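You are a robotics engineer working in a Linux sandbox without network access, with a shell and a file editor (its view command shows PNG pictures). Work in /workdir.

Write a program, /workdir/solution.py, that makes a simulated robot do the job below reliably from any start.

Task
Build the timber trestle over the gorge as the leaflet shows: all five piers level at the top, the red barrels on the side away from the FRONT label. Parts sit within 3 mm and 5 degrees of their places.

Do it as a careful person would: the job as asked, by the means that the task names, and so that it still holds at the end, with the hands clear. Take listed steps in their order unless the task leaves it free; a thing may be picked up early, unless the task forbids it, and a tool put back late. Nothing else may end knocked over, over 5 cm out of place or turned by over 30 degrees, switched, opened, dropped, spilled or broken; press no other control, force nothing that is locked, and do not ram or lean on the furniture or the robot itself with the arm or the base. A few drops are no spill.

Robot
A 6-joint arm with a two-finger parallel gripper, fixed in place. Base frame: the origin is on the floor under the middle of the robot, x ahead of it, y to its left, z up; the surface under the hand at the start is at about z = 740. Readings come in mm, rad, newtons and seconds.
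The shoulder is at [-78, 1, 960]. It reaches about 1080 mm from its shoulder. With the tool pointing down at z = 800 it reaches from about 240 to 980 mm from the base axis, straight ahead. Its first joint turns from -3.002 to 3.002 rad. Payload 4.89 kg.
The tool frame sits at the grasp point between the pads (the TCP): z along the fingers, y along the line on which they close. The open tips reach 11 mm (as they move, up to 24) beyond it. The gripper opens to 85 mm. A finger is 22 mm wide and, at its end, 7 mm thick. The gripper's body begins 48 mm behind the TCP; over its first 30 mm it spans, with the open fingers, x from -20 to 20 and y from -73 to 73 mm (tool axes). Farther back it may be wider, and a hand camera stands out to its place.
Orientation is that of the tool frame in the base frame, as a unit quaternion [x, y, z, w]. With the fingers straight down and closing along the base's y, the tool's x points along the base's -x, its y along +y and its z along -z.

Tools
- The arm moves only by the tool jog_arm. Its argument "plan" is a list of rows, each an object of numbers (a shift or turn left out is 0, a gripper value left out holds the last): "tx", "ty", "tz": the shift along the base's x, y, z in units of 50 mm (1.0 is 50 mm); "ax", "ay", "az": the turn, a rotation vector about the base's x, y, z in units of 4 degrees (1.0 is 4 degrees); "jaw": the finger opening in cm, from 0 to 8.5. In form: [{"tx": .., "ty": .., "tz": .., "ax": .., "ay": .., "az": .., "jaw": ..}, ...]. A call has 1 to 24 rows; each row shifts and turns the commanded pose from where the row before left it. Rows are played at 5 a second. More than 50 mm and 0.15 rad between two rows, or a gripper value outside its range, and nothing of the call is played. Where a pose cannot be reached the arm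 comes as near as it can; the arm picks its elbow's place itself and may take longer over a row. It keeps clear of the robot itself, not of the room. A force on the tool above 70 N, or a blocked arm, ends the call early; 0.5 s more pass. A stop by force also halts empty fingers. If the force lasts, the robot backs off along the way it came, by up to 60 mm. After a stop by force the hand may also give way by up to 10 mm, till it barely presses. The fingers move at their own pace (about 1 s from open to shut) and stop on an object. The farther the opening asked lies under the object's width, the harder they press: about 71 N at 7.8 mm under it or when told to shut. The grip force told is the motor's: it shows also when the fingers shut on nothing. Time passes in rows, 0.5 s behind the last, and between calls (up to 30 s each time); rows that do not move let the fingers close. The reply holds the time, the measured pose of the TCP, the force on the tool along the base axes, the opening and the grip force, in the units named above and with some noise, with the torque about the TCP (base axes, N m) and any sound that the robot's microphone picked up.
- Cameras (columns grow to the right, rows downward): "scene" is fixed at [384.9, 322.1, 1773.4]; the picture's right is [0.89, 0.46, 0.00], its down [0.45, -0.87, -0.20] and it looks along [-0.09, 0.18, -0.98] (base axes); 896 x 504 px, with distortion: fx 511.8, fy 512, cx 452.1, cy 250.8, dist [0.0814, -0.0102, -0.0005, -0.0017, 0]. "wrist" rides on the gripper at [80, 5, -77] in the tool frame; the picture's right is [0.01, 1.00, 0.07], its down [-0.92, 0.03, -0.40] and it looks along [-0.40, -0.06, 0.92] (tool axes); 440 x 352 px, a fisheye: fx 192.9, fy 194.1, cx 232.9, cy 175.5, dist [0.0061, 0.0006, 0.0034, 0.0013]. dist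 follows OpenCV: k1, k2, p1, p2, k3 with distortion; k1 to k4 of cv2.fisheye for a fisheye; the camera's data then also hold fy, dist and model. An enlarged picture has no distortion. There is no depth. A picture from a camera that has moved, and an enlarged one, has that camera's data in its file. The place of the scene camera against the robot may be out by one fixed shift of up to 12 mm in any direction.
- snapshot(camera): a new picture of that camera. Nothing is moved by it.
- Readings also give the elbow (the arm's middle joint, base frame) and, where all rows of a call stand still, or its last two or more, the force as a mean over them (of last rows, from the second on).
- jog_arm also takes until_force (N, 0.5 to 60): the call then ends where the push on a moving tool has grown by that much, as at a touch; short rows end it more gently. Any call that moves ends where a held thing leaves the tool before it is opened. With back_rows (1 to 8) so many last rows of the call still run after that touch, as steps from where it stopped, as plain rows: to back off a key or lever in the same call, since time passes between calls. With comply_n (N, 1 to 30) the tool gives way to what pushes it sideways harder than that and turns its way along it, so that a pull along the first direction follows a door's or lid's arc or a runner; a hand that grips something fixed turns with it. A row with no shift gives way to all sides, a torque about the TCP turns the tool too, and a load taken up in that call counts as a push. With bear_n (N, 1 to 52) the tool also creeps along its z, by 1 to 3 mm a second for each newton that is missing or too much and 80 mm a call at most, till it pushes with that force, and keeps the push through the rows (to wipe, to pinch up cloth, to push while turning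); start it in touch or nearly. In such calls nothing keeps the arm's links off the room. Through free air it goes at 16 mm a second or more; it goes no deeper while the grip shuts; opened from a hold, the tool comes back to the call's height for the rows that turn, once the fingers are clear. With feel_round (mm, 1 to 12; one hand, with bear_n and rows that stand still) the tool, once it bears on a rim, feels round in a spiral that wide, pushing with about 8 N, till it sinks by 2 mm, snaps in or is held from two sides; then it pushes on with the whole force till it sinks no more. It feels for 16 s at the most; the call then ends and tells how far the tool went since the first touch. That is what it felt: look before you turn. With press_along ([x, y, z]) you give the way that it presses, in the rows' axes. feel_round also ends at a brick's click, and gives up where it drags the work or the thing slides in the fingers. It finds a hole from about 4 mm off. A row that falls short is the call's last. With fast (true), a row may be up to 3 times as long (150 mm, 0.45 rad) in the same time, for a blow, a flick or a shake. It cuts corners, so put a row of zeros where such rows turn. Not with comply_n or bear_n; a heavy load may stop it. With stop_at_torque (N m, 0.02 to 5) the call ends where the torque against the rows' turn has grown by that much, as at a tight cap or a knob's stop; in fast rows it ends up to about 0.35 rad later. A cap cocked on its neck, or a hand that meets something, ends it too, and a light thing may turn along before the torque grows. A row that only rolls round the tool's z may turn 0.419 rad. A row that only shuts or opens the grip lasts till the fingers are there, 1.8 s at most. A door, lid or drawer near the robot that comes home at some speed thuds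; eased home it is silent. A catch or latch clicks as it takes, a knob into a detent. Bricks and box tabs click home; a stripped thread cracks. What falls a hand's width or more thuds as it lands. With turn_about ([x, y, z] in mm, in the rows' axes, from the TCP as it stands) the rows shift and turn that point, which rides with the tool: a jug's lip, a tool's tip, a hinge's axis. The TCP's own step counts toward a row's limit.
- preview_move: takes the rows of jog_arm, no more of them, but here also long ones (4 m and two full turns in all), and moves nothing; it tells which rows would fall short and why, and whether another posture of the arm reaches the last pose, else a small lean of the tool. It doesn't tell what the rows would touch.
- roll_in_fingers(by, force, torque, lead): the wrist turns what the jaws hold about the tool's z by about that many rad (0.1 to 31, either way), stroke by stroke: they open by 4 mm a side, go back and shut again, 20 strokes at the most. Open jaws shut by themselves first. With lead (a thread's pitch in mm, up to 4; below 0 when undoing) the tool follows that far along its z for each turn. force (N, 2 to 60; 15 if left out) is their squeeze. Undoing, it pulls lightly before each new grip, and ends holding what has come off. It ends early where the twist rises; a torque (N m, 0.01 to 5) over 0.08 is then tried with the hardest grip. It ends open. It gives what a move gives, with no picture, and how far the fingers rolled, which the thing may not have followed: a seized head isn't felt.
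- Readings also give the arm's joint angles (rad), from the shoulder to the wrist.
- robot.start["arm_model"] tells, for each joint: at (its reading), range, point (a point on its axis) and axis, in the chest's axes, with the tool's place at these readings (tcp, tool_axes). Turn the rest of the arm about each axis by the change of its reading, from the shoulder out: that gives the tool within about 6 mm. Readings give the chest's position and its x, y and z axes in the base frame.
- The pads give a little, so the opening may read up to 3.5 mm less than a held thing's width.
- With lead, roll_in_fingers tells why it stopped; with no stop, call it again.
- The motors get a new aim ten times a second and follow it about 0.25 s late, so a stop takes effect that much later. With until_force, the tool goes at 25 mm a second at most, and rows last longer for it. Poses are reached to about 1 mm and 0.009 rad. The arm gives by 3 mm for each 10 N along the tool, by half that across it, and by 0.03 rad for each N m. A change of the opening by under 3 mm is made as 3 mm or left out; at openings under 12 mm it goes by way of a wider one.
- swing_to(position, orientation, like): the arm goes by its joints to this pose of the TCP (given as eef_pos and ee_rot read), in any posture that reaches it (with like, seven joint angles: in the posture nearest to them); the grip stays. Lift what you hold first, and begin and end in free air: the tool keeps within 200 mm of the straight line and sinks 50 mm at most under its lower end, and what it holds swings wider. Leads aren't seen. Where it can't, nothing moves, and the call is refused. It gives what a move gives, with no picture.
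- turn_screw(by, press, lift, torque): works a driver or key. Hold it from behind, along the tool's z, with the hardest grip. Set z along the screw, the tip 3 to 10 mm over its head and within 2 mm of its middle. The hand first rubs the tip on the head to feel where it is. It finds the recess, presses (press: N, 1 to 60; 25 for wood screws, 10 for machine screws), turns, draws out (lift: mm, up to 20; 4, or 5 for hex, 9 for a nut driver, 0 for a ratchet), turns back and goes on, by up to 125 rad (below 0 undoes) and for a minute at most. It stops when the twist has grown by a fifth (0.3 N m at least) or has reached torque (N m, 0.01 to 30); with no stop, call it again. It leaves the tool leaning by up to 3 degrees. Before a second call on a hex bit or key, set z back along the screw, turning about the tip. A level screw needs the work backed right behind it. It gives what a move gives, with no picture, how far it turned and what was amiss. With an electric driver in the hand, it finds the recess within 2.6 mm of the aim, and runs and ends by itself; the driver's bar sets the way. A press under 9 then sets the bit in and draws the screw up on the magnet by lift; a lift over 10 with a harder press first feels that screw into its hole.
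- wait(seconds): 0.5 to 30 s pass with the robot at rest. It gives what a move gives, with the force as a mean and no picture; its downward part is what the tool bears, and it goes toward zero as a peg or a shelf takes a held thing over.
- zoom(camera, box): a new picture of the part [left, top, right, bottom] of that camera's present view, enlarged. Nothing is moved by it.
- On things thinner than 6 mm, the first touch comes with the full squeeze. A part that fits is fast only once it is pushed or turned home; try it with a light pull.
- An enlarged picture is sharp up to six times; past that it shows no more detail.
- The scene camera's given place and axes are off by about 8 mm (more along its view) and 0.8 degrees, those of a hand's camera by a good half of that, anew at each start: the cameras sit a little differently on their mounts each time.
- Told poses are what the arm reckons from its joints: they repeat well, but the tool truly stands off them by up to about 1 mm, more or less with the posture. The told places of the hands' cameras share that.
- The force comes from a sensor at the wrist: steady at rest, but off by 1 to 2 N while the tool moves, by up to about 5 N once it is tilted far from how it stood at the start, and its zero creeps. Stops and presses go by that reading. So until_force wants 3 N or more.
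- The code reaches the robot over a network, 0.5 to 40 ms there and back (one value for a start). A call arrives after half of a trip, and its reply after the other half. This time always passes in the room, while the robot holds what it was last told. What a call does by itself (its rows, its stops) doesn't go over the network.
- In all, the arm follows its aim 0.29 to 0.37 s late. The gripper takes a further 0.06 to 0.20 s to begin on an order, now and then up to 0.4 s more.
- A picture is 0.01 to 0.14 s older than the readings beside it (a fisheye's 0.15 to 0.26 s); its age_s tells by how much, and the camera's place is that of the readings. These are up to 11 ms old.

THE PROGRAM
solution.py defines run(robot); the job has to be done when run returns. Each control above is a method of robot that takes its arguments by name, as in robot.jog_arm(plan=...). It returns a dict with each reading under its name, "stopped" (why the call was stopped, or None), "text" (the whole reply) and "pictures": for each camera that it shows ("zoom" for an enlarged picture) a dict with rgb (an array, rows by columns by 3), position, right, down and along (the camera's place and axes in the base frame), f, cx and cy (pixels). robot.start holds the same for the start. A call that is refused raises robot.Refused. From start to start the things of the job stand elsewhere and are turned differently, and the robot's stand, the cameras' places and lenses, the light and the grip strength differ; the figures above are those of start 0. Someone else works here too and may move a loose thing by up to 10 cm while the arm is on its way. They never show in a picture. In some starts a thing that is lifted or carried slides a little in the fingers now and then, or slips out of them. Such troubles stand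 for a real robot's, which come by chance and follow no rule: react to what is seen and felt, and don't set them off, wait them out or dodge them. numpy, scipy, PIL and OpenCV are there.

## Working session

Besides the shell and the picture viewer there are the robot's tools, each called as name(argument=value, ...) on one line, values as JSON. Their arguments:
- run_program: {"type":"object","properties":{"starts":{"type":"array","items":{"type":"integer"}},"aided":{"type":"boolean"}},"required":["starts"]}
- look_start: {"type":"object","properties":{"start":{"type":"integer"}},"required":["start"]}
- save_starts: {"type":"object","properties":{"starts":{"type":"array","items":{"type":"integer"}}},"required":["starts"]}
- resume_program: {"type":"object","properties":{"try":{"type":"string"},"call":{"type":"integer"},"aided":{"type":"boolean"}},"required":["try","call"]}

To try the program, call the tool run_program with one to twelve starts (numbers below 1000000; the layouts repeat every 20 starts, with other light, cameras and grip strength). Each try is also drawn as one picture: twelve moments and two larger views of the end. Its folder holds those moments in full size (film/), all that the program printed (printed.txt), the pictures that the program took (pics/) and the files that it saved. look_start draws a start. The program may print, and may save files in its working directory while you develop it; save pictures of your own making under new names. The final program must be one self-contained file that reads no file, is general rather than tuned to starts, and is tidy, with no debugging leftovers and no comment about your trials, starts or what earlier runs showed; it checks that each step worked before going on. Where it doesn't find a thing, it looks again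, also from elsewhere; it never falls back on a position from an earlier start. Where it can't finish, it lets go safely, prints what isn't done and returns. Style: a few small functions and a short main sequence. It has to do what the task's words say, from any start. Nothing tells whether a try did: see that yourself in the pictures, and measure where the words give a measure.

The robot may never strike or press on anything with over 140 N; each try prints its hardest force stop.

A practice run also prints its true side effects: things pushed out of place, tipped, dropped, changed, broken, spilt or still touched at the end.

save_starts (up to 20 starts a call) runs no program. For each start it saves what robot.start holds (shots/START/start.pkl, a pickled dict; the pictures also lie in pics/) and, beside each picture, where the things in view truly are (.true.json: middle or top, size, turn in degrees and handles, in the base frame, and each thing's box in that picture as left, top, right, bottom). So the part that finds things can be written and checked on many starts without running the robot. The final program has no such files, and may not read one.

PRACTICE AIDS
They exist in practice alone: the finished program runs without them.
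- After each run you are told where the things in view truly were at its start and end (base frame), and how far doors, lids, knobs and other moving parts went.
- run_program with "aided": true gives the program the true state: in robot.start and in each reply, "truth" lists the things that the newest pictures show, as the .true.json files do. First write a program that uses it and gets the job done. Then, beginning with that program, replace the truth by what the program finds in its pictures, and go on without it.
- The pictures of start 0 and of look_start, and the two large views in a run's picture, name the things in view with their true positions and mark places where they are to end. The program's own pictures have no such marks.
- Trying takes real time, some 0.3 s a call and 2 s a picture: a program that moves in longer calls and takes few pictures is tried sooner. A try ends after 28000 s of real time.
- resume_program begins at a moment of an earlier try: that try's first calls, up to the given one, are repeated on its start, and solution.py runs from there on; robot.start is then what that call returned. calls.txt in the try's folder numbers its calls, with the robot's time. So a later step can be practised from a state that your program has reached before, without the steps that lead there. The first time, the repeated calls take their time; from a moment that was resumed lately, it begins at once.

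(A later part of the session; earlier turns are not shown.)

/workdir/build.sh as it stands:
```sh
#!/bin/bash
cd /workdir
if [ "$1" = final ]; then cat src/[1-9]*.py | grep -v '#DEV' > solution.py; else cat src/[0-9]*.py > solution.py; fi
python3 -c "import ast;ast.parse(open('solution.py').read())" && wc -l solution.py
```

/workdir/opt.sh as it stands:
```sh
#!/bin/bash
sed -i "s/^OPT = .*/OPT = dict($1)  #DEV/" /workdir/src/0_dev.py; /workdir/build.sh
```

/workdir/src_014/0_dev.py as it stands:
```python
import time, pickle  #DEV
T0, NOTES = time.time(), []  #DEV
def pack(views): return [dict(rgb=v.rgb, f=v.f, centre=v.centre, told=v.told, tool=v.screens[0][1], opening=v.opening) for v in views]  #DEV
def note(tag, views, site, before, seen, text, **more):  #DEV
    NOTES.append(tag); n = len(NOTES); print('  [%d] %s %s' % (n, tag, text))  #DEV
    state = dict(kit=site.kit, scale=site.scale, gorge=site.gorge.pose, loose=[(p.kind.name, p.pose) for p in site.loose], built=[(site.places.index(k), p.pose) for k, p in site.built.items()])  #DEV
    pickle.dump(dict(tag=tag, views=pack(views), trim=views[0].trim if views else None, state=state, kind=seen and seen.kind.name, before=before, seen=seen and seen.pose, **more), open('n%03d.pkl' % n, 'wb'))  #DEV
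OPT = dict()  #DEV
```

```bash
cd /workdir && cat src/3_arm.py src/4_kit.py src/6_plan.py
```

```text
# ---------------------------------------------------------------- the arm

class Trouble(Exception):
    """A step did not work out."""


SHOULDER, ARM_LENGTH, SIDE_OFFSET, WRIST_LINK, HAND_LENGTH = np.array([60., 0., 960.]), 817, 134, 100, 242
FOREARM, ELBOW_LIMIT = 392, np.array([-64, 420])    # farther back, the elbow would meet the robot's body


def wrist_joints(tool):
    """The places of the wrist's joints from the hand inward, and the heading of the arm's first joint."""
    hand = tool[:3, 3] - HAND_LENGTH * tool[:3, 2]
    x, y, _ = hand - SHOULDER
    heading = np.arctan2(y, x) - np.arcsin(min(SIDE_OFFSET / np.hypot(x, y), 1))
    side = np.array([-np.sin(heading), np.cos(heading), 0])
    middle = hand - WRIST_LINK * unit(np.cross(tool[:3, 2], side))
    return np.array([hand, middle, middle - SIDE_OFFSET * side]), np.degrees(heading)


def posture(tool):
    """The tool's lean from straight down (a rotation vector), its yaw within the wrist's range, and
    what is left of the wrist's range (degrees) and of the arm's stretch (mm)."""
    lean = unit(np.array([tool[1, 2], -tool[0, 2], 0])) * tilt_of(tool @ DOWN)
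    (hand, middle, forearm), heading = wrist_joints(tool)
    roll = np.degrees(np.arctan2((middle - hand) @ tool[:3, 1], (middle - hand) @ tool[:3, 0]))
    yaw = heading + roll + (yaw_of(turn(*-lean) @ tool @ DOWN) - heading - roll + 180) % 360 - 180
    span = np.array([norm((forearm - SHOULDER)[:2]), (forearm - SHOULDER)[2]])
    return lean, yaw, 168 - abs(roll), min(ARM_LENGTH - 8 - norm(span), span[0] - 130, norm(span - ELBOW_LIMIT) - FOREARM)


def reachable(tool):
    return min(posture(tool)[2:]) > 0


def upright(tool):
    """The pose with the fingers straight down, if it leans much."""
    lean, yaw = posture(tool)[:2]
    heading = wrist_joints(shift(*tool[:3, 3]) @ DOWN)[1]
    return tool if norm(lean) < 20 else shift(*tool[:3, 3]) @ turn(z=np.clip(yaw, heading - 160, heading + 160)) @ DOWN


def path(start, end, step=35., swing=7.):
    """Poses along a straight line from start to end that turn the way the wrist can."""
    (lean0, yaw0), (lean1, yaw1) = posture(start)[:2], posture(end)[:2]
    way = end[:3, 3] - start[:3, 3]
    count = int(max(norm(way) / step, (abs(yaw1 - yaw0) + norm(lean1 - lean0)) / swing)) + 1
    return [shift(*start[:3, 3] + t * way) @ turn(*lean0 + t * (lean1 - lean0)) @ turn(z=yaw0 + t * (yaw1 - yaw0)) @ DOWN
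            for t in np.linspace(0, 1, count + 1)]


def within_reach(tool):
    """The pose, moved level towards the middle of the arm's range until the arm gets there."""
    outward = tool[:2, 3] - SHOULDER[:2]
    step = 10 * unit(outward) * np.sign(550 - norm(outward))
    poses = (shift(*k * step) @ tool for k in range(45))
    return next((pose for pose in poses if posture(pose)[3] > 8), tool)


class Arm:
    """Moves the tool to poses and takes pictures. `aim` is the commanded pose."""

    def __init__(self, robot):
        self.robot, self.reading = robot, robot.start
        self.calls = 0  #DEV
        self.aim, self.lens, self.trim = self.tool, robot.start['pictures']['wrist'], np.eye(4)
        self.mount = inv(self.tool) @ View(self.lens).told

    @property
    def tool(self):
        return shift(*self.reading['eef_pos']) @ turn(*Rotation.from_quat(self.reading['ee_rot']).as_rotvec(degrees=True))

    @property
    def opening(self):
        return self.reading['gripper_width']

    def call(self, control, **arguments):
        self.calls += 1  #DEV
        try:
            return getattr(self.robot, control)(**arguments)
        except self.robot.Refused as refusal:
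            raise Trouble(f'the robot refused: {refusal}') from refusal

    def play(self, rows, goal, **options):
        """Plays rows that lead to the goal; gives why the arm stopped short, or None."""
        stop = None
        while rows and not stop:
            self.reading, rows = self.call('jog_arm', plan=rows[:24], **options), rows[24:]
            stop = self.reading['stopped']
        if not stop and norm((self.tool - goal)[:3, 3]) > 8:
            stop = 'the arm fell short'
        self.aim = self.tool if stop else goal
        return stop

    def move(self, *goals, step=35., **options):
        poses = [self.aim]
        for goal in goals:
            tightest = min(path(poses[-1], goal)[1:], key=lambda pose: posture(pose)[3])
            for stage in [within_reach(tightest)] * int(posture(tightest)[3] < -10) + [goal]:
                if not np.allclose(poses[-1], stage):
                    poses += path(poses[-1], stage, step)[1:]
        steps = [np.r_[(b - a)[:3, 3] / 50, turn_of(b @ inv(a)) / 4] for a, b in zip(poses, poses[1:] + poses[-1:])]
        rows = [dict(zip(('tx', 'ty', 'tz', 'ax', 'ay', 'az'), row.tolist())) for row in steps]
        return self.play(rows, goals[-1], **options)

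    def go(self, *goals, **options):
        """A move that has to arrive."""
        if stop := self.move(*goals, **options):
            raise Trouble(stop)

    def home_in(self, *goals):
        """Goes through poses, making up at each for what the play in the joints left it off by at the last."""
        for goal in goals:
            self.aim = self.tool
            self.go(goal, step=15.)

    def holds(self, width):
        return -3.8 < self.opening - width < 1.3

    def jaws(self, opening):
        self.play([{'jaw': float(np.clip(opening, 0, 85)) / 10}, {'tx': 0}, {'tx': 0}], self.aim)

    def zoom(self, low, high):
        """A picture of the directions between two points of the plane 1 ahead of the camera."""
        lens, wanted = self.lens, np.array([low, high])
        focal, centre, asked = np.array([lens['f'], lens['fy']]), np.array([lens['cx'], lens['cy']]), wanted
        for _ in range(8):
            angles = unit(asked) * np.arctan(norm(asked, axis=1, keepdims=True))
            corners = grid(*angles.T)
            corners = unit(corners) * np.tan(np.minimum(norm(corners, axis=1, keepdims=True), 1.3))
            asked = asked + .6 * (wanted - (corners.min(0), corners.max(0)))
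        size = np.array(lens['rgb'].shape[1::-1])
        pixels = np.clip(angles * focal + centre, [[0], [20]], [size - 20, size])
        picture = self.call('zoom', camera='wrist', box=pixels.ravel().tolist())['pictures']['zoom']
        v = View(picture, self.trim, [(hand_screen(round(self.opening)), self.tool)]); v.opening = round(self.opening); return v  #DEV
        return View(picture, self.trim, [(hand_screen(round(self.opening)), self.tool)])

    def look(self, points, span=.8, margin=.08):
        """Pictures that cover the points, each at most `span` wide on the plane 1 ahead."""
        local = apply(inv(self.tool @ self.mount @ self.trim), points)
        spots = local[:, :2] / np.maximum(local[:, 2:], 1)
        spots = spots[norm(spots / (1.25, 1.1), axis=1) < 1]
        if not len(spots):
            return []
        low, extent = spots.min(0), np.ptp(spots, axis=0) + 1e-6
        cells = ((spots - low) / extent * np.ceil(extent / span)).astype(int)
        groups = [spots[(cells == cell).all(1)] for cell in np.unique(cells, axis=0)]
        return [self.zoom(group.min(0) - margin, group.max(0) + margin)
                for group in groups if len(group) > .04 * len(spots)]


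# ---------------------------------------------------------------- finding the kit

TABLE_Z = 740    # roughly; the true height is measured


def station(kit, x, y, z, yaw, lean):
    """A tool pose to look from, given in the kit's frame."""
    return within_reach(shift(*kit[:3, 3]) @ turn(z=yaw_of(kit)) @ shift(x, y, z) @ turn(z=yaw) @ turn(y=-lean) @ DOWN)


def search_gorge(views, frame, reach, yaws, cell):
    """The score, pose and scale of the gorge's best match in pictures taken from one place."""
    edges = EdgeMap([views], frame, -np.array(reach), reach, cell)
    return max(((*found, scale) for scale in (.89, .92, .95, .98, 1.01, 1.04)
                for found in edges.search(Solid(*gorge_shape(), scale, 6.), np.eye(4), yaws, 1)),
               key=lambda found: found[0], default=(0, frame, 1))


def spot_gorge(arm, aside):
    """The gorge's score and rough pose in the scene camera, with the arm swung aside by so many degrees."""
    height, width = arm.robot.start['pictures']['scene']['rgb'].shape[:2]
    x, y, _ = arm.robot.start['eef_pos']
    ahead = turn(z=np.degrees(np.arctan2(y, x)))
    if aside:
        arm.go(shift(z=max(1080 - arm.aim[2, 3], 0)) @ arm.aim, within_reach(turn(z=aside) @ ahead @ shift(400, 0, 1080) @ DOWN))
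    view = View(arm.call('zoom', camera='scene', box=[0, 0, width, height])['pictures']['zoom'])
    score, pose, _ = search_gorge([view], ahead @ shift(650, 0, TABLE_Z + 9) @ turn(z=-90), (750, 500), (-90, 90), 3.)
    return score, pose @ turn(z=180 * (pose[:2, 1] @ pose[:2, 3] < 0))


def measure_gorge(arm, rough):
    """The gorge's pose, scale and share of edges found. Seeing it from all sides also trims the hand camera."""
    gorge, points = Solid(*gorge_shape(), step=4.), grid(np.arange(-200, 201, 20), (-55, 55), (20, 66))
    arm.trim[:] = np.eye(4)
    arm.go(shift(z=max(1050 - arm.aim[2, 3], 0)) @ arm.aim, station(rough, 0, -10, 300, 90, 0))
    views = arm.look(apply(rough, points * (1.2, 1.5, 1)), span=.7)
    _, pose, scale = search_gorge(views, rough, (340, 200), (-10, 10), 2.)
    fits = [fit(gorge, pose @ turn(z=yaw) @ np.diag([scale] * 3 + [1]), views, (5, 5, 10, .6, .6, 2), (2, 1, .5))
            for yaw in (0, 180)]
    pose, eye = max(fits, key=lambda result: result[1])[0], views[0].eye
    pose = shift(*pose[:3, 3]) @ turn(z=yaw_of(pose)) @ np.diag([scale] * 3 + [1])
    guesses = [shift(*eye) @ np.diag([size] * 3 + [1]) @ shift(*-eye) @ pose for size in np.arange(.92, 1.09, .015)]
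    for place in ((-70, -70, 220, 55, 15), (-70, -10, 210, 5, 0), (-210, 0, 220, 90, -15), (0, -130, 170, 90, 28),
                  (210, -10, 220, 90, -5), (70, -20, 200, 178, 0)):
        arm.go(station(pose, *place))
        views += arm.look(apply(pose, points), margin=.03)
        fits = [fit(gorge, guess, views, (3, 3, 3, .01, .01, 1), (3, 2, 1.5)) for guess in guesses]
        pose, support = fit(gorge, max(fits, key=lambda result: result[1])[0], views,
                            (5, 5, 5, .005, .005, 1, 1, 3, 3, 3, .4, .4, .4), (4, 3, 2, 1.2, .7, .5))
        guesses = [pose]
    return shift(*pose[:3, 3]) @ turn(z=yaw_of(pose)), norm(pose[:3, 0]), support


def find_kit(arm):
    """The kit's pose and scale."""
    for aside, least in ((0, .46), (-30, .42), (30, .35), (-50, 0)):
        score, rough = spot_gorge(arm, aside)
        print('spot', aside, score)  #DEV
        if score > least:
            pose, scale, support = measure_gorge(arm, rough)
            print('gorge support', support)  #DEV
            if support > .5:
                return pose, scale
    raise Trouble('the gorge was not found')


def survey(arm, kit, count):
    """Pictures of the board and the table around it, by station; each spot shows from two or more.
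    Each survey, by its count, looks from other places."""
    stations, reach = [], 560 + 60 * (count > 0)
    for k, x in enumerate(np.linspace(400, -400, 6) + (0, 40, -40)[count % 3]):
        y = (-105, -10)[(k + count) % 2]
        arm.go(station(kit, x, y, 310, 90, -8 - y / 10))
        area = grid(np.linspace(max(x - 240, -reach), min(x + 240, reach), 13), np.linspace(260 - reach, 170, 13), (0,))
        stations.append(arm.look(apply(kit, area), span=.85, margin=.06))
    return stations


# ---------------------------------------------------------------- planning

BALL = 62 * unit(grid((-1, 0, 1), (-1, 0, 1), (-1, 0)))
PAD_SPOTS = ((0, 6.5, 0), (0, 3.5, 1.5), (8.5, 2.5, 4), (-8.5, 2.5, 4))    # across the pad, from its tip, cost
NO_LOAD = np.zeros((0, 3))


class Room:
    """The heights of everything around the kit but some parts, in mm squares."""

    def __init__(self, site, *without):
        self.site, self.back = site, shift(900, 700) @ inv(site.kit)
        heights = self.heights = np.full((1800, 1200), site.table, np.float32)
        self.heights[555:1245, 800:] = np.minimum(2 * np.arange(400), 265)    # the leaflet leans back in here
        for solid, pose in ((site.board, site.kit), *site.bodies(*without)):
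            for hull in solid.hulls:
                self.add(hull, self.back @ pose)
        self.widened = lru_cache(None)(lambda margin: cv2.dilate(heights, np.ones((2 * margin + 1,) * 2)))

    def add(self, hull, pose):
        corners, planes = apply(pose, hull.points)[:, :2], hull.equations @ inv(pose)
        (x0, y0), (x1, y1) = np.clip([corners.min(0), corners.max(0) + 2], 0, self.heights.shape).astype(int)
        upper, patch = planes[:, 2] > -1e-9, self.heights[x0:x1, y0:y1]
        levels = (.5 - planes[:, 3:] - planes[:, :2] @ grid(range(x0, x1), range(y0, y1)).T) / (planes[:, 2:3] + 1e-9)
        top, bottom = levels[upper].min(0), levels[~upper].max(0)
        np.maximum(patch, np.where(top > bottom, top - .5, -np.inf).reshape(patch.shape), out=patch)

    def gaps(self, points, margin):
        """How far the points are above whatever lies within `margin` to their sides."""
        x, y, z = apply(self.back, points).T
        return z - self.widened(margin)[x.round().clip(0, 1799).astype(int), y.round().clip(0, 1199).astype(int)]

    def covers(self, part):
        at, normals = part.kind.solid.skin.transpose(1, 0, 2)
        return (self.gaps(apply(part.pose, at - 2 * normals), 0) < -8).mean() > .012

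    def hand_gap(self, tool, opening, margin, load=NO_LOAD):
        joints = (wrist_joints(tool)[0][:, None] + BALL).reshape(-1, 3)
        return self.gaps(np.vstack([apply(tool, hand_solid(round(opening)).points), apply(tool, load), joints]), margin).min()

    def stops(self, kind):
        """Ways to put a part down where it rests firmly, is easy to reach and has little around it."""
        site = self.site
        spots = apply(self.back @ site.kit, site.scale * grid(range(-380, 381, 8), range(-198, 80, 8), (0,)))
        stretch = abs(norm(apply(inv(self.back), spots) - SHOULDER, axis=1) - 620)
        for rest, yaw in product(kind.rests, range(0, 360, 45)):
            pose = inv(site.kit) @ site.settled(Part(kind, site.kit @ turn(z=yaw) @ kind.lying(rest))).pose
            points = apply(pose, [*kind.solid.corners, *kind.solid.skin[:150, 0]])
            cells, z = tuple((spots[:, None] + points)[..., :2].astype(int).T), points[:, 2:]
            level = (self.widened(3)[cells] - z).max(0)
            levers = np.array([apply(turn(z=angle), points)[:, :1] for angle in range(0, 360, 45)])
            footing, full = ((levers * touch).max(1).min(0) for touch in (self.heights[cells] - z > level - 1.5, z < 1.5))
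            around = sum((self.widened(margin)[cells].max(0) - level) * 15 / margin for margin in (12, 25, 70))
            firm = (footing >= min(14, .9 * full)) & (abs(level - 8) < 9)
            overhang = (self.widened(3)[cells] < level - 6).mean(0)
            bother = np.where(firm, around + level * z.max() / 10 + stretch / 20 + 100 * overhang, np.inf)
            if bother.min() < np.inf:
                yield Part(kind, inv(self.back) @ shift(*spots[bother.argmin(), :2], level[bother.argmin()]) @ pose)

    def ledges(self, kind):
        """Ways to lay a stringer from bank to bank in front of the piers, where a finger can be under it."""
        spot = self.site.gorge.pose @ shift(0, -47.5 * self.site.scale, (BANK_Z + .5) * self.site.scale)
        return [Part(kind, spot @ kind.lying(rest)) for rest in kind.rests if kind.teeter]


@dataclass(eq=False)
class Grasp:
    pose: np.ndarray    # of the tool, in the part's frame
    width: float
    play: float         # by how much the rest of the part lets the jaws open
    cost: float
    square: bool        # the pads lie flat on the part as a whole


def grasp_at(kind, grip, tips, cost):
    """The grasp with the finger tips at about this pose, or None if the part does not fit into the hand."""
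    x, y, z = apply(inv(tips), kind.solid.points).T
    between = y[(abs(x) < 11) & (z < 0) & (abs(y) < grip.reach)]
    if not len(between) or (width := np.ptp(between)) > 78:
        return None
    middle = between.min() + width / 2
    outside = abs(y - middle) - width / 2
    play = (outside - np.where(z < -6, 15, 7))[(abs(x) < 12.5) & (z < 0) & (abs(y) > grip.reach)].min(initial=84.9 - width)
    if play < 6 or ((abs(x) < 23) & ((z < -65) | (z < -34) & (outside > 1))).any():
        return None
    end_unseen = ((x - 80) / (z + 101)).max() > .35
    square = grip.reach == np.inf and round(abs(grip.axis[2]), 3) in (0, 1)
    return Grasp(tips @ shift(0, middle, -tip_reach(width)), width, play, grip.cost + cost + 2 * end_unseen, square)


@lru_cache(None)
def grasps_of(kind):
    """The ways to hold a kind of part, and as arrays their poses, their costs and which are square."""
    grasps = []
    for grip, side, angle in product(kind.grips, (1, -1), range(0, 360, 10)):
        ahead, pose = apply(turn(*angle * grip.axis), -Z if grip.axis[2] == 0 else X), shift(*grip.point)
        pose[:3, :3] = np.transpose([np.cross(side * grip.axis, ahead), side * grip.axis, ahead])
        grasps += filter(None, (grasp_at(kind, grip, pose @ shift(across, 0, depth), cost) for across, depth, cost in PAD_SPOTS))
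    return grasps, *map(np.array, zip(*((grasp.pose, grasp.cost, grasp.square) for grasp in grasps)))


def jaw_room(room, tool, grasp):
    """By how much the jaws can be open beyond a grasp's width at this pose; 0 if the hand cannot go there."""
    before, width = tool @ shift(z=-30), grasp.width
    if room.hand_gap(tool, width, 1) > .5 and all(map(reachable, (tool, before, shift(z=30) @ tool))):
        for extra, margin, gap in ((14, 5, 1.5), (10, 2, 1), (6, 1, 0)):
            if extra <= grasp.play and all(room.hand_gap(pose, width + extra, margin) > gap for pose in (tool, before)):
                return extra
    return 0


def best_grasp(room, stays, square=False):
    """The effort and the easiest grasp in which a part can be held at all these stays."""
    grasps, poses, costs, squares = grasps_of(stays[0].kind)
    tools = np.array([stay.pose for stay in stays])[:, None] @ poses
    lean = np.degrees(np.arccos(-tools[..., 2, 2].clip(-1, 1)))
    camera_behind = tools[..., :3, 0] @ room.site.kit[:3, 1]
    efforts = lean / (4 + 8 * squares) + (lean / 30) ** 2 + .3 * camera_behind
    efforts[lean > 69.5] = np.inf
    for failed in room.site.failures:
        efforts += 6 * np.exp(-(norm((tools - failed)[..., :3, 2:], axis=2) @ (2.5, .05)) ** 2)
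    efforts = efforts.sum(0) + efforts[-1] + np.where(squares >= square, costs, np.inf)
    best = np.inf, None
    for k in np.argsort(efforts):
        if (effort := efforts[k]) >= best[0]:
            break
        for tool in tools[:, k]:
            extra = effort < best[0] and jaw_room(room, tool, grasps[k])
            effort += 18 / extra - 18 / 14 + 9 / (posture(tool)[2] + 2) if extra else np.inf
        if effort < best[0]:
            best = effort, replace(grasps[k])
    return best


@dataclass(eq=False)
class Move:
    effort: float
    grasp: Grasp
    start: Part    # the part, turned to the twin that the grasp is meant for
    seat: Part
    roll: float = 0.    # by how much the part is still rolled in that seat


def easiest(room, part, seat, square=False):
    starts = [Part(part.kind, part.pose @ twin) for twin in part.kind.twins]
    return min((Move(*best_grasp(room, [start, seat], square), start, seat) for start in starts), key=lambda move: move.effort)


def plan(room, part, place):
    """The easiest move that brings a part to its place if that is due, or else to a stop from which it is nearer."""
    kind, due = part.kind, place is room.site.empty()[0]
    best = easiest(room, part, place, square=True) if due else Move(np.inf, None, part, place)
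    if not best.grasp and best_grasp(room, [part])[1]:
        stops = [*product(room.stops(kind), [0]), *product(room.ledges(kind), [kind.teeter, -kind.teeter])]
        onward = {stop: min(easiest(room, stop, place, square=True).effort, 100 + tilt_of(stop.pose)) for stop, _ in stops}
        for stop, roll in sorted(stops, key=lambda pair: onward[pair[0]]):
            if onward[stop] < best.effort and (stop.miss(part) > 20).any():
                move = easiest(room, part, stop.turned(roll), square=roll != 0)
                best = min(best, replace(move, effort=move.effort + onward[stop], roll=roll), key=lambda move: move.effort)
    return best


def hindrance(site, part):
    """Another part that lies on this one or keeps the hand from it, or None."""
    def is_free(*gone):
        room = Room(site, part, *gone)
        return not room.covers(part) and best_grasp(room, [part])[1]

    def distance(other):
        return norm(other.points[::15, None] - part.points[::15], axis=2).min()

    others = sorted((other for other in (*site.loose, *site.top_layer().values()) if other is not part), key=distance)
    return None if is_free() else next(filter(is_free, others[:4]), None)
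```

```bash
cd /workdir && cat src/5_site.py
```

```text
# ---------------------------------------------------------------- the parts and their places

@dataclass(eq=False)
class Grip:
    point: tuple
    axis: np.ndarray         # along which the fingers close
    cost: float
    reach: float = np.inf    # they take only what lies this near the point along the axis


@dataclass(eq=False)
class Kind:
    name: str
    solid: Solid
    least: float           # the share of its edges that has to show
    depth: float = 0.      # how far it goes into its seat
    grips: tuple = ()
    layer: int = 0         # parts of a higher layer cover it
    symmetry: int = 1      # about its z
    topples: tuple = ()    # rotation vectors of the other ways in which it can lie
    flips: tuple = ()      # rotation vectors after which it looks much the same
    clues: tuple = ()      # these give votes for or against its lying the way up that it seems to
    mimics: tuple = ()     # shifts after which it looks much the same
    teeter: float = 0.     # let go when rolled by so many degrees, it still falls back
    redness: float = -1.   # the least log(red / green) of its faces
    hue_play: float = .11  # how far the light shifts its tint
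    tint = None            # known once it has been seen closely

    def __post_init__(self):
        self.twins = [turn(z=360 * k / self.symmetry) for k in range(self.symmetry)]
        self.rests = [turn(*rest) for rest in ((), *self.topples)]

    def has_colour(self, tints):
        return (tints[..., 0] > self.redness) & (self.tint is None or norm(tints - self.tint, axis=-1) < self.hue_play)

    def near_colour(self, view, size=13):
        return cv2.dilate(cv2.medianBlur(self.has_colour(view.tints).astype(np.uint8), 3), np.ones((size, size)))

    def sifted(self, view):
        """The view with only those edges left that have its colour beside them."""
        view = copy(view)
        view.tensor = view.tensor * self.near_colour(view, 7)[..., None]
        return view

    def lying(self, rest):
        """The pose in which it lies that way on z = 0, with its middle over the origin."""
        pose = rest @ shift(*-self.solid.middle)
        return shift(z=-apply(pose, self.solid.corners)[:, 2].min()) @ pose


@dataclass(eq=False)
class Part:
    kind: Kind
    pose: np.ndarray
    score: float = 0.

    @property
    def body(self):
        return self.kind.solid, self.pose

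    @property
    def middle(self):
        return apply(self.pose, self.kind.solid.middle)

    @property
    def points(self):
        return apply(self.pose, self.kind.solid.points)

    def turned(self, *vector):
        """The part turned about its middle and its own axes, with its lowest point as high as before."""
        middle = shift(*self.kind.solid.middle)
        part = Part(self.kind, self.pose @ middle @ turn(*vector) @ inv(middle))
        return Part(self.kind, shift(z=self.points[:, 2].min() - part.points[:, 2].min()) @ part.pose)

    def tints(self, views, screens=()):
        """The colours that the pictures show on its faces."""
        at, normals = apply(self.pose, self.kind.solid.skin[:, 0]), self.kind.solid.skin[:, 1] @ self.pose[:3, :3].T
        tints = [np.zeros((1, 2))]
        for view in views:
            if (seen := view.sees(at, screens, (unit(view.eye - at) * normals).sum(1) > .3)).any():
                tints.append(sample(view.tints, view.project(at[None, seen]))[0])
        return np.vstack(tints)

    def colour_share(self, views, screens=()):
        return self.kind.has_colour(self.tints(views, screens)).mean()

    def overlaps(self, other):
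        at, normals = self.kind.solid.skin.transpose(1, 0, 2)
        inside, corners = apply(inv(other.pose) @ self.pose, at - 2 * normals), other.kind.solid.corners
        return ((inside > corners.min(0) - 1) & (inside < corners.max(0) + 1)).all(1).mean() > .25

    def miss(self, place):
        """How far it is from a place, in mm and in degrees."""
        angle = min(norm(turn_of(inv(place.pose @ twin) @ self.pose)) for twin in self.kind.twins)
        if self.kind.symmetry > 2:
            angle = tilt_of(inv(place.pose) @ self.pose)
        return np.array([norm(self.middle - place.middle), angle])


def strip_along(part, view, screens, y, z, half):
    """The brightness of a strip along a face or a corner of a stringer, in 1 x 0.1 mm cells, as far as it is well seen."""
    middle, extent = part.kind.solid.middle, np.ptp(part.kind.solid.corners, axis=0) / 2
    line = apply(part.pose, middle + extent * grid(np.arange(-1, 1, 1 / extent[0]), (y,), (z,)))
    facing = all(side * way > .3 for side, way in zip((y, z), unit((apply(inv(part.pose), view.eye) - middle)[1:])) if side)
    across = np.arange(-half, half, .1)[:, None] * unit(np.cross(line[0] - view.eye, part.pose[:3, 0]))
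    line = line[view.sees(line, screens, facing & (norm(line - view.eye, axis=1) < 240))]
    return sample(view.rgb, view.project(line[:, None] + across)).mean(2) if len(line) > 45 else None


def bevel_clues(part, view, screens):
    """A stringer's lower corners are bevelled: they show two lines where the upper ones show one."""
    for y, z in product((-1, 1), (-1, 1)):
        if (strip := strip_along(part, view, screens, y, z, 3.5)) is not None:
            steps = abs(np.diff(np.sqrt(strip.mean(0))))
            first = steps[20:50].argmax() + 20
            second = steps[abs(abs(np.arange(len(steps)) - first) - 16.5) < 3].max()
            yield z * max(1 - second / (.12 * steps[first]), -1)


def bolt_clues(part, view, screens):
    """A stringer has small dark bolt heads on its sides only."""
    y, z = max(((1, 0), (-1, 0), (0, 1), (0, -1)), key=part.pose[2, 1:3].dot)
    if (strip := strip_along(part, view, screens, y, z, 2.5)) is not None:
        darkness = 1 - strip[3:-3] / np.minimum(strip[:-6], strip[6:]).clip(1)
        yield (abs(y) - abs(z)) * np.clip(10 * (darkness.max() - .17), -1, 1)


def hole_clues(part, view, screens):
    """A barrel's lower end has a dark hole in the middle."""
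    for end in (-1, 1):
        z = max(end * part.kind.solid.corners[:, 2].max(), 0)
        rings = apply(part.pose, lathe([(1, z), (4.5, z)], 12))
        if end * unit(apply(inv(part.pose), view.eye))[2] > .35 and view.sees(rings, screens).all():
            inner, outer = sample(view.rgb, view.project(rings.reshape(12, 2, 3))).mean((0, 2))
            yield end * np.clip(6 * (inner / outer - .85), -1, 1)


def scaled_kind(scale, name, shape, least, depth, grips, **more):
    grips = [replace(grip, point=scale * np.array(grip.point), reach=scale * grip.reach) for grip in grips]
    return Kind(name, Solid(*shape, scale), least, scale * depth, grips, **more)


def pier_kind(scale, rank):
    name, top, plain = ('shortest', 'short', 'medium', 'tall', 'tallest')[rank], pier_height(rank), rank not in (2, 3)
    grips = [Grip((0, 0, top - 3.5), X, 0), *[Grip((0, y, z), X, 4) for y in (-30, 0, 30) for z in (top - 3.5, 5)],
             Grip((0, 0, top - 3.5), Y, 5), *[Grip((0, 0, z), Y, 8) for z in range(top - 15, 15, -8)],
             *[Grip((0, y, top / 2), Z, 9) for y in (-23, 0, 23)],
             *[Grip((x, y, z), Y, 12, 19) for x in (-1.5, 1.5) for y in (-26, 26) for z in range(25, top - 20, 5)]]
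    return scaled_kind(scale, f'{name} pier', pier_shape(rank), .27, 9, grips,
                       symmetry=1 + plain, topples=[(0, 90), (0, -90)][plain:])


def abutment_kind(scale):
    grips = [Grip((0, 0, 17), Y, 0), *[Grip((0, y, 17), X, 1 + abs(y) / 8) for y in (-16, 0, 16)],
             *[Grip((-6, y, 24), Z, 8) for y in (-16, 16)]]
    return scaled_kind(scale, 'abutment', abutment_shape(), .38, 6.3, grips,
                       topples=[(0, 90), (0, -90), (90,), (-90,)], hue_play=.2)


def stringer_kind(scale):
    grips = [Grip((x, y, z), apply(turn(roll + slant), Y), abs(abs(x) - 84) / 20 + abs(slant) / 4)
             for x in range(-140, 141, 56) for slant in (0, -15, 15, -24, 24)
             for roll, y, z in ((0, 0, 9.5), (90, -2.5, 6), (180, 0, 2.5), (270, 2.5, 6))]
    rolls = [(90,), (180,), (270,)]
    return scaled_kind(scale, 'stringer', stringer_shape(), .47, 16.5, grips, layer=1, symmetry=2, topples=rolls, flips=rolls,
                       mimics=[shift(*side * way) for side in (-1, 1) for way in (5 * X, 10 * X, 3 * Y, 3 * Z)],
                       clues=[bevel_clues, bolt_clues], teeter=21, hue_play=.18)


def deck_kind(scale):
    grips = [grip for x in range(-60, 61, 20) for grip in
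             (Grip((x, 0, 9.5), Y, abs(x) / 20), *[Grip((x, y, 13.4), Y, 8 + abs(x) / 10, 8) for y in (-22, 22)])]
    return scaled_kind(scale, 'deck', deck_shape(), .45, 7, grips, layer=2, symmetry=2,
                       mimics=[shift(scale * k * 84 / 9) for k in (-1, -.5, .5, 1)], hue_play=.15)


def barrel_kind(scale):
    grips = [Grip((0, 0, z), apply(turn(z=yaw), X), z - 10.5) for yaw in range(0, 180, 30) for z in (10.5, 13)]
    return scaled_kind(scale, 'barrel', barrel_shape(), .5, 6.7, grips, layer=2, symmetry=12,
                       topples=[(90,)], flips=[(180,)], clues=[hole_clues], redness=.45, hue_play=.7)


def leaflet_steps(scale):
    """The kind of part and its pose in the kit's frame for each step, in the leaflet's order."""
    def place(x, y, z, yaw=0):
        return shift(x * scale, y * scale, z * scale) @ turn(z=yaw)

    def pier(rank):
        return pier_kind(scale, rank), place(SOCKET_X[rank], 0, CAP_Z - pier_height(rank))

    abutment, stringer, deck, barrel = abutment_kind(scale), stringer_kind(scale), deck_kind(scale), barrel_kind(scale)
    return [pier(4), (abutment, place(-KEY_X, 0, BANK_Z)), (abutment, place(KEY_X, 0, BANK_Z, 180)),
            pier(2), pier(3), pier(0), pier(1),
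            *[(stringer, place(0, y, CAP_Z)) for y in (16, -16)],
            *[(deck, place(x, 0, CAP_Z + 7)) for x in (-87.2, 87.2)],
            *[(barrel, place(SOCKET_X[rank], PIN_Y, CAP_Z + 3)) for rank in (2, 3)]]


CARRIERS = {11: 3, 12: 4}    # the barrels' steps, and those of the piers that they stand on


def best_of(parts):
    return max(parts, key=lambda part: part.score)


def by_score(parts):
    return sorted(parts, key=lambda part: -part.score)


def distinct(parts):
    """The parts by falling score, without those that overlap a better one."""
    kept = []
    for part in by_score(parts):
        if not any(part.overlaps(better) for better in kept):
            kept.append(part)
    return kept


UNMOVED = (1, 1, .7, .5, 1, 1), (1.5, 1, .5)    # the spread and blurs for a part that should be where it was


class Site:
    """What is known of the table: the board, the gorge, its places, the parts in them and the loose parts."""

    def __init__(self, kit, scale):
        self.kit, self.scale, self.loose, self.built, self.surveys = kit, scale, [], {}, 0
        self.failures = []     # the tool poses at which a grasp did not work
        self.left_at = None    # where a part last left the fingers
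        self.gorge = Part(Kind('gorge', Solid(*gorge_shape(), scale), .4), kit)
        self.holders, self.board = Solid(*holders_shape(), scale), Solid([BOARD], scale=scale)
        self.table = scale * BOARD[:, 2].min()
        self.places = [Part(kind, kit @ pose) for kind, pose in leaflet_steps(scale)]
        self.carriers = {self.places[k]: (self.places[j], inv(self.places[j].pose) @ self.places[k].pose)
                         for k, j in CARRIERS.items()}

    def parts(self):
        return [*self.loose, *self.built.values()]

    def bodies(self, *without):
        return [(self.holders, self.kit), *(part.body for part in (self.gorge, *self.parts()) if part not in without)]

    def top_layer(self):
        """The filled places that nothing is built on, with their parts."""
        top = max((place.kind.layer for place in self.built), default=0)
        return {place: part for place, part in self.built.items() if place.kind.layer == top}

    def loosen(self, part):
        self.built = {place: other for place, other in self.built.items() if other is not part}
        self.loose = [other for other in self.loose if other is not part] + [part]

    def empty(self):
        return [place for k, place in enumerate(self.places) if place not in self.built and k in OPT.get('only', range(13))]  #DEV
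        return [place for place in self.places if place not in self.built]

    def missing(self):
        return Counter(place.kind for place in self.places) - Counter(part.kind for part in self.parts())

    def match(self, part, views, spread=(4, 4, 2, 3, 3, 5), blurs=(3, 2, 1.2, .7, .5), axes=np.eye(4), start=None):
        start = part.pose if start is None else start
        return Part(part.kind, *fit(part.kind.solid, start, views, spread, blurs, self.bodies(part), axes))

    def measure(self, part, views, spread, axes=np.eye(4), start=None):
        """A close match. Strong edges nearby can draw a wide search off, so narrow ones go first."""
        blurs = (2.5, 1.5, 1, .6, .4, .3, .3)
        matches = [self.match(part, views, spread, blurs[first:], axes, start) for first in (4, 2, 0)]
        return max(matches, key=lambda match: match.score - .015 * matches.index(match))

    def among_mimics(self, part, seen, views, blurs):
        """A match of a part, or a better one in a pose that looks much the same."""
        if not part.kind.mimics:
            return seen
        sifted, spread = [part.kind.sifted(view) for view in views], (2, 2, 1, 1, 1, 1)
        same, *others = (self.match(part, sifted, spread, blurs, start=seen.pose @ mimic) for mimic in (shift(), *part.kind.mimics))
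        if others: print('  mimics %.2f' % same.score, *('%.2f' % other.score for other in others)) if part in self.loose else 0  #DEV
        other = best_of(others)
        return self.match(part, views, spread, blurs, start=other.pose) if other.score > same.score + .01 else seen

    def follow_gorge(self, pose):
        """The gorge stands loose: it takes its places and what is built along."""
        moved = pose @ inv(self.gorge.pose)
        for part in (self.gorge, *self.places, *self.built.values()):
            part.pose = moved @ part.pose

    def settled(self, part):
        """The part as it comes to rest on the board and the table."""
        points, middle = part.points[part.points[:, 2] < part.middle[2]], part.middle
        on_board = self.board.contains(apply(inv(self.kit), points) * (1, 1, 0) - Z)
        gaps, lever = points[:, 2] - self.kit[2, 3] - self.table * ~on_board, points - middle
        outer = ConvexHull(np.c_[lever[:, :2], gaps], qhull_options='QJ').vertices
        rise, *tip = linprog([1, 0, 0], np.c_[-np.ones(len(outer)), -lever[outer, 1], lever[outer, 0]], gaps[outer],
                             bounds=[(None, None), (-.2, .2), (-.2, .2)]).x
        return Part(part.kind, shift(*middle + rise * Z) @ turn(*np.degrees(tip)) @ shift(*-middle) @ part.pose)

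    def is_propped(self, part):
        return (self.settled(part).miss(part) > (4, 8)).any()

    def at_rest(self, part, seen, views):
        """A close match of a part, laid flat on the board or the table if it fits about as well so."""
        if self.is_propped(seen):
            return seen
        resting = self.measure(part, views, (2, 2, 1, .1, .1, 2), start=self.settled(seen).pose)
        return resting if resting.score > seen.score - .05 else seen

    def right_way_up(self, part, views):
        """The match of a part or of one of its flips that fits best and has the most clues for it."""
        ways = []
        for start in (part.turned(*flip).pose for flip in ((), *part.kind.flips)):
            way = self.at_rest(part, self.measure(part, views, (3, 3, 2, 4, 2, 3), start, start), views)
            votes = [vote for clue, view in product(part.kind.clues, views) for vote in clue(way, view, self.bodies(part))]
            print('   t%.0f %.2f %+.1f/%d' % (tilt_of(way.pose), way.score, sum(votes), len(votes)), end='')  #DEV
            ways.append(replace(way, score=way.score + .04 * sum(votes) + .02 * way.pose[2, 2]))
        return best_of(ways)

    def guesses(self, kind, views):
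        """Parts of this kind that might explain the edges in pictures taken from one place."""
        x = apply(inv(self.kit), views[0].eye)[0]
        edges, found = EdgeMap([views], self.kit, (x - 340, -340), (x + 340, 180), 2.,
                               lambda view: view.unhidden(self.bodies()) * kind.near_colour(view)), []
        for rest in kind.rests[:1] if kind.topples == kind.flips else kind.rests:
            yaws = 0, 360 / (kind.symmetry if rest is kind.rests[0] else 1)
            parts = [Part(kind, pose, score) for score, pose in edges.search(kind.solid, kind.lying(rest), yaws, 25)]
            found += distinct(part for part in parts if part.colour_share(views) > .35)
        for part in by_score(found)[:4]:
            sight = (part.middle - views[0].eye) / (part.middle - views[0].eye)[2]
            yield from (Part(kind, shift(*drop * sight) @ part.pose) for drop in (0, self.table))
            yield self.settled(Part(kind, shift(*self.table / 3 * sight) @ part.pose))

    def polished(self, part, stations):
        """A rough match slid along its length to where it fits best. It scores less if it does not rest
        on the board or the table, or is not seen whole from two places."""
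        views = sum(stations, [])
        slid = [self.match(Part(part.kind, part.pose @ shift(x)), views) for x in range(-27, 28, 9)]
        free = self.among_mimics(part, best_of(slid), views, (2, 1.2, .7, .5))
        resting = self.match(self.settled(free), views, (2, 2, .5, .3, .3, 1), (1.5, 1, .5))
        part = resting if resting.score > .8 * free.score else Part(part.kind, free.pose, .8 * free.score)
        sightings = sum(np.any([view.frames(part.points) for view in station], 0) for station in stations)
        return Part(part.kind, part.pose, part.score * np.minimum(sightings / 2, 1).mean())

    def accept(self, parts, views, margin=0.):
        """Adds the best of these matches to the loose parts, as far as they are wanted and likely."""
        for part in by_score(parts):
            wanted = part.kind in self.missing() and part.score > part.kind.least + margin
            if wanted and not any(map(part.overlaps, self.parts())) and part.colour_share(views, self.bodies()) > .45:
                self.loose.append(part)

    def check_built(self, views):
        """Empties the places of the top layer whose parts are no longer seen in them."""
        for place, part in self.top_layer().items():
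            seen = self.match(part, views, *UNMOVED)
            if seen.score < .9 * part.kind.least or seen.miss(place)[0] > 2.8:
                print('  unbuilt', part.kind.name, seen.score, seen.miss(place))  #DEV
                del self.built[place]

    def recall(self, views):
        """Looks for the parts where they last were, in the empty places and, for piers, in the holders.
        Gives the matches."""
        empty = self.empty()
        empty = [place for place in self.places if place not in self.built]  #DEV
        held = [Part(place.kind, self.kit @ shift(x * self.scale) @ turn(z=yaw))
                for place in empty if 'pier' in place.kind.name for x in HOLDER_X for yaw in (0, 180)]
        known, self.loose = self.loose, []
        likely = [self.match(part, views, *UNMOVED) for part in known + empty + held]
        for part in likely[:len(known)]:
            part.score *= 1.15
        self.accept(likely, views, .06)
        return likely

    def lying_parts(self, kind, stations):
        """Parts of this kind that might lie on the board or the table."""
        views = sum(stations, [])
        rough = distinct(self.match(guess, views) for station in stations for guess in self.guesses(kind, station))
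        return [self.polished(part, stations) for part in rough[:6]]
```

```bash
cd /workdir && rm -rf src_021 && cp -r src src_021 && ./opt.sh "" && df -h /workdir | tail -1 && du -sh runs && cat lg.sh
```

```text
1617 solution.py
/dev/vda        252G  9.8G   72G  13% /
7.7G	runs
#!/bin/bash
# lg.sh run 'from-regex' nlines
awk "/$2/{f=1} f" runs/$1/printed.txt | grep -v '\] gorge' | head -${3:-20} | tr -s ' ' | cut -c1-${4:-130}
```

run_program(starts=[40,42,43,45])

```text
start 40: the program ran to its end; ended at 780 s after 660 calls; force stops 0; side effects: none; picture: runs/022_start40/film.png
truly, at the start (base frame, mm): shortest timber pier middle [480.0, 726.0, 770.0], turned -169.0 degrees; medium timber pier middle [-89.0, 619.0, 784.0], turned 11.0 degrees; tallest timber pier middle [-32.0, 624.0, 793.0], turned -169.0 degrees; tall timber pier middle [423.0, 721.0, 789.0], turned 11.0 degrees; short timber pier middle [-144.0, 601.0, 775.0], turned -169.0 degrees; stone abutment middle [70.0, 414.0, 768.0], turned -11.0 degrees; long stringer middle [219.0, 587.0, 754.0], turned -173.0 degrees; track deck middle [-55.0, 502.0, 755.0], turned 180.0 degrees; red water barrel middle [-67.0, 453.0, 758.0], turned -132.0 degrees; stone abutment middle [574.0, 558.0, 772.0], turned 150.0 degrees; long stringer middle [224.0, 532.0, 754.0], turned -169.0 degrees; track deck middle [254.0, 483.0, 755.0], turned 10.0 degrees; red water barrel middle [499.0, 586.0, 758.0], turned -139.0 degrees; trestle kit board middle [207.0, 614.0, 748.0], turned 11.0 degrees; plaster gorge middle [196.0, 669.0, 783.0], turned 11.0 degrees
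truly, at the end (base frame, mm): shortest timber pier middle [91.0, 649.0, 825.0], turned -169.0 degrees; medium timber pier middle [143.0, 666.0, 816.0], turned 11.0 degrees; tallest timber pier middle [196.0, 670.0, 802.0], turned -169.0 degrees; tall timber pier middle [247.0, 686.0, 810.0], turned 11.0 degrees; short timber pier middle [300.0, 690.0, 819.0], turned -169.0 degrees; stone abutment middle [352.0, 701.0, 834.0], turned 11.0 degrees; long stringer middle [199.0, 655.0, 847.0], turned 11.0 degrees; track deck middle [277.0, 686.0, 855.0], turned 11.0 degrees; red water barrel middle [136.0, 703.0, 854.0], turned -127.0 degrees; stone abutment middle [39.0, 638.0, 834.0], turned -169.0 degrees; long stringer middle [192.0, 685.0, 847.0], turned -169.0 degrees; track deck middle [114.0, 653.0, 855.0], turned 12.0 degrees; red water barrel middle [239.0, 724.0, 854.0], turned -134.0 degrees
                                                                                                                                                                                                                                                                                                                                                                                                                                                                                                                                                                                                                                                                                                                                                                                                                                                                                                                                                                                                                                                                                                                                                                                                                                                                                                                                                                                                                                                                                                                                         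                                                                                                                                                                                                                                                                                                                                                                                                                                                                                                                                                                                                                                                                                                                                                                                                                                                                                                                   BUILT 13 ['deck: stopped in row 10: the held thing left the to @380', 'deck: stopped in row 5: the held thing left the too @484'] t 947

start 42: the program ran to its end; ended at 622 s after 510 calls; force stops 0; side effects: none; picture: runs/022_start42/film.png
truly, at the start (base frame, mm): shortest timber pier middle [683.0, 524.0, 768.0], turned 166.0 degrees; medium timber pier middle [118.0, 671.0, 783.0], turned -14.0 degrees; tallest timber pier middle [172.0, 651.0, 791.0], turned 166.0 degrees; tall timber pier middle [629.0, 544.0, 788.0], turned -14.0 degrees; short timber pier middle [61.0, 679.0, 774.0], turned 166.0 degrees; stone abutment middle [63.0, 470.0, 770.0], turned -169.0 degrees; long stringer middle [258.0, 425.0, 753.0], turned 174.0 degrees; track deck middle [98.0, 558.0, 754.0], turned 149.0 degrees; red water barrel middle [51.0, 515.0, 756.0], turned -97.0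 degrees; stone abutment middle [606.0, 311.0, 767.0], turned 21.0 degrees; long stringer middle [354.0, 459.0, 753.0], turned 164.0 degrees; track deck middle [661.0, 423.0, 754.0], turned 156.0 degrees; red water barrel middle [712.0, 496.0, 756.0], turned 92.0 degrees; trestle kit board middle [386.0, 539.0, 747.0], turned -14.0 degrees; plaster gorge middle [400.0, 594.0, 782.0], turned -14.0 degrees
truly, at the end (base frame, mm): shortest timber pier middle [296.0, 621.0, 824.0], turned 166.0 degrees; medium timber pier middle [350.0, 614.0, 815.0], turned -14.0 degrees; tallest timber pier middle [400.0, 595.0, 801.0], turned 166.0 degrees; tall timber pier middle [454.0, 588.0, 809.0], turned -14.0 degrees; short timber pier middle [505.0, 569.0, 818.0], turned 166.0 degrees; stone abutment middle [244.0, 633.0, 834.0], turned 166.0 degrees; long stringer middle [404.0, 610.0, 847.0], turned 166.0 degrees; track deck middle [319.0, 615.0, 854.0], turned -14.0 degrees; red water barrel middle [359.0, 652.0, 853.0], turned -92.0 degrees; stone abutment middle [556.0, 556.0, 834.0], turned -14.0 degrees; long stringer middle [397.0, 580.0, 847.0], turned 166.0 degrees; track deck middle [481.0, 575.0, 854.0], turned 166.0 degrees; red water barrel middle [463.0, 626.0, 853.0], turned 151.0 degrees
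                                                                                                                                                                                                                                                                                                                                                                                                                                                                                                                                                                                                                                                                                                                                                                                                                                                                                                                                                                                                                                                                                                                                                                                                                                                                                                                                                                                                                                                                                                                                                                                                                                                                                                                                                                                                                                                                                                                                                                                                                                                                                                                                                                                                                                                                                                                                                                                                                                                                                                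                                                                                  BUILT 13 [] t 757

start 43: the program ran to its end; ended at 625 s after 516 calls; force stops 0; side effects: none; picture: runs/022_start43/film.png
truly, at the start (base frame, mm): shortest timber pier middle [537.0, 728.0, 765.0], turned -178.0 degrees; medium timber pier middle [-63.0, 714.0, 780.0], turned 2.0 degrees; tallest timber pier middle [-4.0, 709.0, 789.0], turned -178.0 degrees; tall timber pier middle [478.0, 732.0, 786.0], turned 2.0 degrees; short timber pier middle [-122.0, 705.0, 771.0], turned -178.0 degrees; stone abutment middle [200.0, 535.0, 767.0], turned 71.0 degrees; long stringer middle [236.0, 604.0, 749.0], turned -175.0 degrees; track deck middle [-163.0, 536.0, 748.0], turned 76.0 degrees; red water barrel middle [-78.0, 546.0, 753.0], turned 125.0 degrees; stone abutment middle [416.0, 530.0, 767.0], turned 66.0 degrees; long stringer middle [242.0, 572.0, 749.0], turned -178.0 degrees; track deck middle [616.0, 679.0, 750.0], turned 57.0 degrees; red water barrel middle [500.0, 643.0, 753.0], turned -70.0 degrees
truly, at the end (base frame, mm): shortest timber pier middle [127.0, 714.0, 822.0], turned -178.0 degrees; medium timber pier middle [182.0, 723.0, 813.0], turned 2.0 degrees; tallest timber pier middle [237.0, 718.0, 799.0], turned -178.0 degrees; tall timber pier middle [292.0, 726.0, 807.0], turned 2.0 degrees; short timber pier middle [347.0, 722.0, 816.0], turned -178.0 degrees; stone abutment middle [72.0, 712.0, 832.0], turned -178.0 degrees; long stringer middle [238.0, 703.0, 846.0], turned -178.0 degrees; track deck middle [323.0, 721.0, 853.0], turned 2.0 degrees; red water barrel middle [180.0, 763.0, 852.0], turned 130.0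 degrees; stone abutment middle [403.0, 724.0, 832.0], turned 2.0 degrees; long stringer middle [237.0, 734.0, 846.0], turned 2.0 degrees; track deck middle [151.0, 715.0, 853.0], turned 2.0 degrees; red water barrel middle [290.0, 766.0, 852.0], turned -64.0 degrees
                                                                                                                                                                                                                                                                                                                                                                                                                                                                                                                                                                                                                                                                                                                                                                                                                                                                                                                                                                                                                                                                                                                                                                                                                                                                                                                                                                                                                                                                                                                                                                                                                                                                                                                                                                                                                                                                                                                                                                                                                                                                                                                                                                                                                    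                                                                                                                                                                                                                                                                                                                                                              BUILT 13 [] t 776

start 45: the program ran to its end; ended at 1340 s after 1465 calls; force stops 0; side effects: trestle barrel1 was dropped, not set down; picture: runs/022_start45/film.png
truly, at the start (base frame, mm): shortest timber pier middle [668.0, 482.0, 777.0], turned 172.0 degrees; medium timber pier middle [87.0, 573.0, 791.0], turned -8.0 degrees; tallest timber pier middle [143.0, 558.0, 800.0], turned 172.0 degrees; tall timber pier middle [612.0, 496.0, 797.0], turned -8.0 degrees; short timber pier middle [28.0, 575.0, 783.0], turned 172.0 degrees; stone abutment middle [-16.0, 412.0, 779.0], turned -43.0 degrees; long stringer middle [596.0, 269.0, 752.0], turned -7.0 degrees; track deck middle [82.0, 471.0, 762.0], turned 172.0 degrees; red water barrel middle [36.0, 423.0, 765.0], turned -32.0 degrees; stone abutment middle [768.0, 374.0, 770.0], turned 178.0 degrees; long stringer middle [352.0, 379.0, 761.0], turned -7.0 degrees; track deck middle [627.0, 377.0, 762.0], turned 171.0 degrees; red water barrel middle [670.0, 322.0, 765.0], turned 117.0 degrees
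truly, at the end (base frame, mm): shortest timber pier middle [270.0, 540.0, 833.0], turned 172.0 degrees; medium timber pier middle [325.0, 539.0, 824.0], turned -8.0 degrees; tallest timber pier middle [377.0, 525.0, 810.0], turned 171.0 degrees; tall timber pier middle [428.0, 523.0, 818.0], turned -8.0 degrees; short timber pier middle [484.0, 509.0, 827.0], turned -8.0 degrees; stone abutment middle [538.0, 501.0, 842.0], turned -8.0 degrees; long stringer middle [374.0, 510.0, 856.0], turned -8.0 degrees; track deck middle [460.0, 513.0, 864.0], turned 172.0 degrees; red water barrel middle [330.0, 577.0, 862.0], turned -27.0 degrees; stone abutment middle [216.0, 548.0, 842.0], turned 172.0 degrees; long stringer middle [379.0, 540.0, 856.0], turned -8.0 degrees; track deck middle [293.0, 537.0, 863.0], turned 172.0 degrees; red water barrel middle [403.0, 589.0, 762.0], turned -98.0 degrees; trestle leaflet middle [443.0, 753.0, 879.0], turned -10.0 degrees; plaster gorge middle [377.0, 524.0, 790.0], turned -8.0 degrees
                                                                                                                                                                                                                                                                                                                                                                                                                                                                                                                                                                                                                                                                                                                                                                                                                                                                                                                                                                                                                                                                                                                                                                                                                                                                                                                                                                                                         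                                                                                                                                                                                                                                                                                                                                                                                                                                                                                                                                                      BUILT 12 ['short pier: stopped in row 14: the held thing left the to @245', 'barrel: it is not where it was @537', 'barrel: it is not where it was @671', 'barrel: it is not where it was @739', 'barrel: it was not found @794', 'barrel: it was not found @849', 'barrel: it is not where it was @917', 'barrel: it is not where it was @985', 'barrel: it is not where it was @1053', 'stock: the arm fell short @1082', 'barrel: it is not where it was @1150', 'barrel: it was not found @1205', 'barrel: it is not where it was @1273', 'barrel: it is not where it was @1341', 'barrel: it is not where it was @1409'] t 1524
```

```bash
cd /workdir && grep -n 'Next: the barrel' runs/022_start45/printed.txt | head -3; awk '/Next: the barrel/{c++} c>=2' runs/022_start45/printed.txt | head -50 | tr -s ' ' | cut -c1-170
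```

```text
150:Next: the barrel
160:Next: the barrel
171:Next: the barrel
Next: the barrel
 call 592 t 822
 t0 0.84 +3.7/4 t180 0.68 -3.7/4 [66] sides -> 0
 plan: width 13.8 cost 0.0 at [0. 0. 4.] lean 0 -> 0, to place [0. 0.]
 [67] inspect n2 score 0.85 moved [0.5 0. ]
 width 13.7 of 13.8, force 18
 [68] held n1 1s score 0.53 slid [ 0.4 -0.7 -0.1] [-0. 0.2 -0. ]
 [69] gorge n1 score 0.48 off [1.3 0.9 0. ] -0.05
 hover: off [0.6 0.1] down: off [-0. 0.4 -0.3] [-0. -0. -0.3] [-0.1, -0.9, 6.0] 
 [70] inspect n2 score 0.83 moved [0.7 0.3]
 miss [0.7 0.3]
Next: the barrel
 call 627 t 868
 t0 0.72 +3.6/4 t180 0.59 -3.6/4 [71] sides -> 0
 plan: width 13.8 cost 0.0 at [0. 0. 4.] lean 0 -> 0, to place [0. 0.]
 [72] inspect n2 score 0.76 moved [0.5 0. ]
 width 14.0 of 13.8, force 18
 [73] held n1 1s score 0.12 slid [ 2. -0. -1.2] [ 0. 0. -0.]
 [74] gorge n1 score 0.53 off [1.5 1. 0.2] -0.09
 hover: off [0.1 0.5] down: off [0.4 0.7 4.2] [0.5 0.2 0.2] [0.0, 0.0, 1.3] 8: the force on
 [75] held n1 1s score 0.13 slid [-0.9 -0.1 2.7] [ 0. -1. 0.]
 [76] gorge n1 score 0.43 off [1.7 0.6 0.1] -0.09
 hover: off [0.2 0.4] down: off [0.9 1. 1.2] [ 0.1 -0.1 0.2] [-0.3, -0.9, 7.4] 
 [77] inspect n2 score 0.08 moved [3.2 0.1]
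Trouble: it is not where it was
 [78] survey 
 gorge in survey 0.56 [0.3 0. ]
 [79] close [ 56. 48. 138.]
missing [] [('barrel', [17.0, 67.0, 7.0], 91, 0.52)]
Next: the barrel
 call 726 t 971
 t88 0.57 -1.0/1 t90 0.58 +0.7/1 [80] sides -> 90
 [81] inspect n2 score 0.32 moved [0.6 0.7]
Trouble: it is not where it was
 [82] survey 
 gorge in survey 0.61 [0.2 0. ]
 [83] close [ 56. 48. 138.]
missing ['barrel'] []
Next: the barrel
 call 794 t 1029
Trouble: it was not found
 [84] survey 
 gorge in survey 0.58 [0.2 0. ]
 [85] close [ 56. 48. 138.]
missing ['barrel'] []
Next: the barrel
 call 849 t 1067
Trouble: it was not found
 [86] survey 
 gorge in survey 0.59 [0.4 0. ]
```

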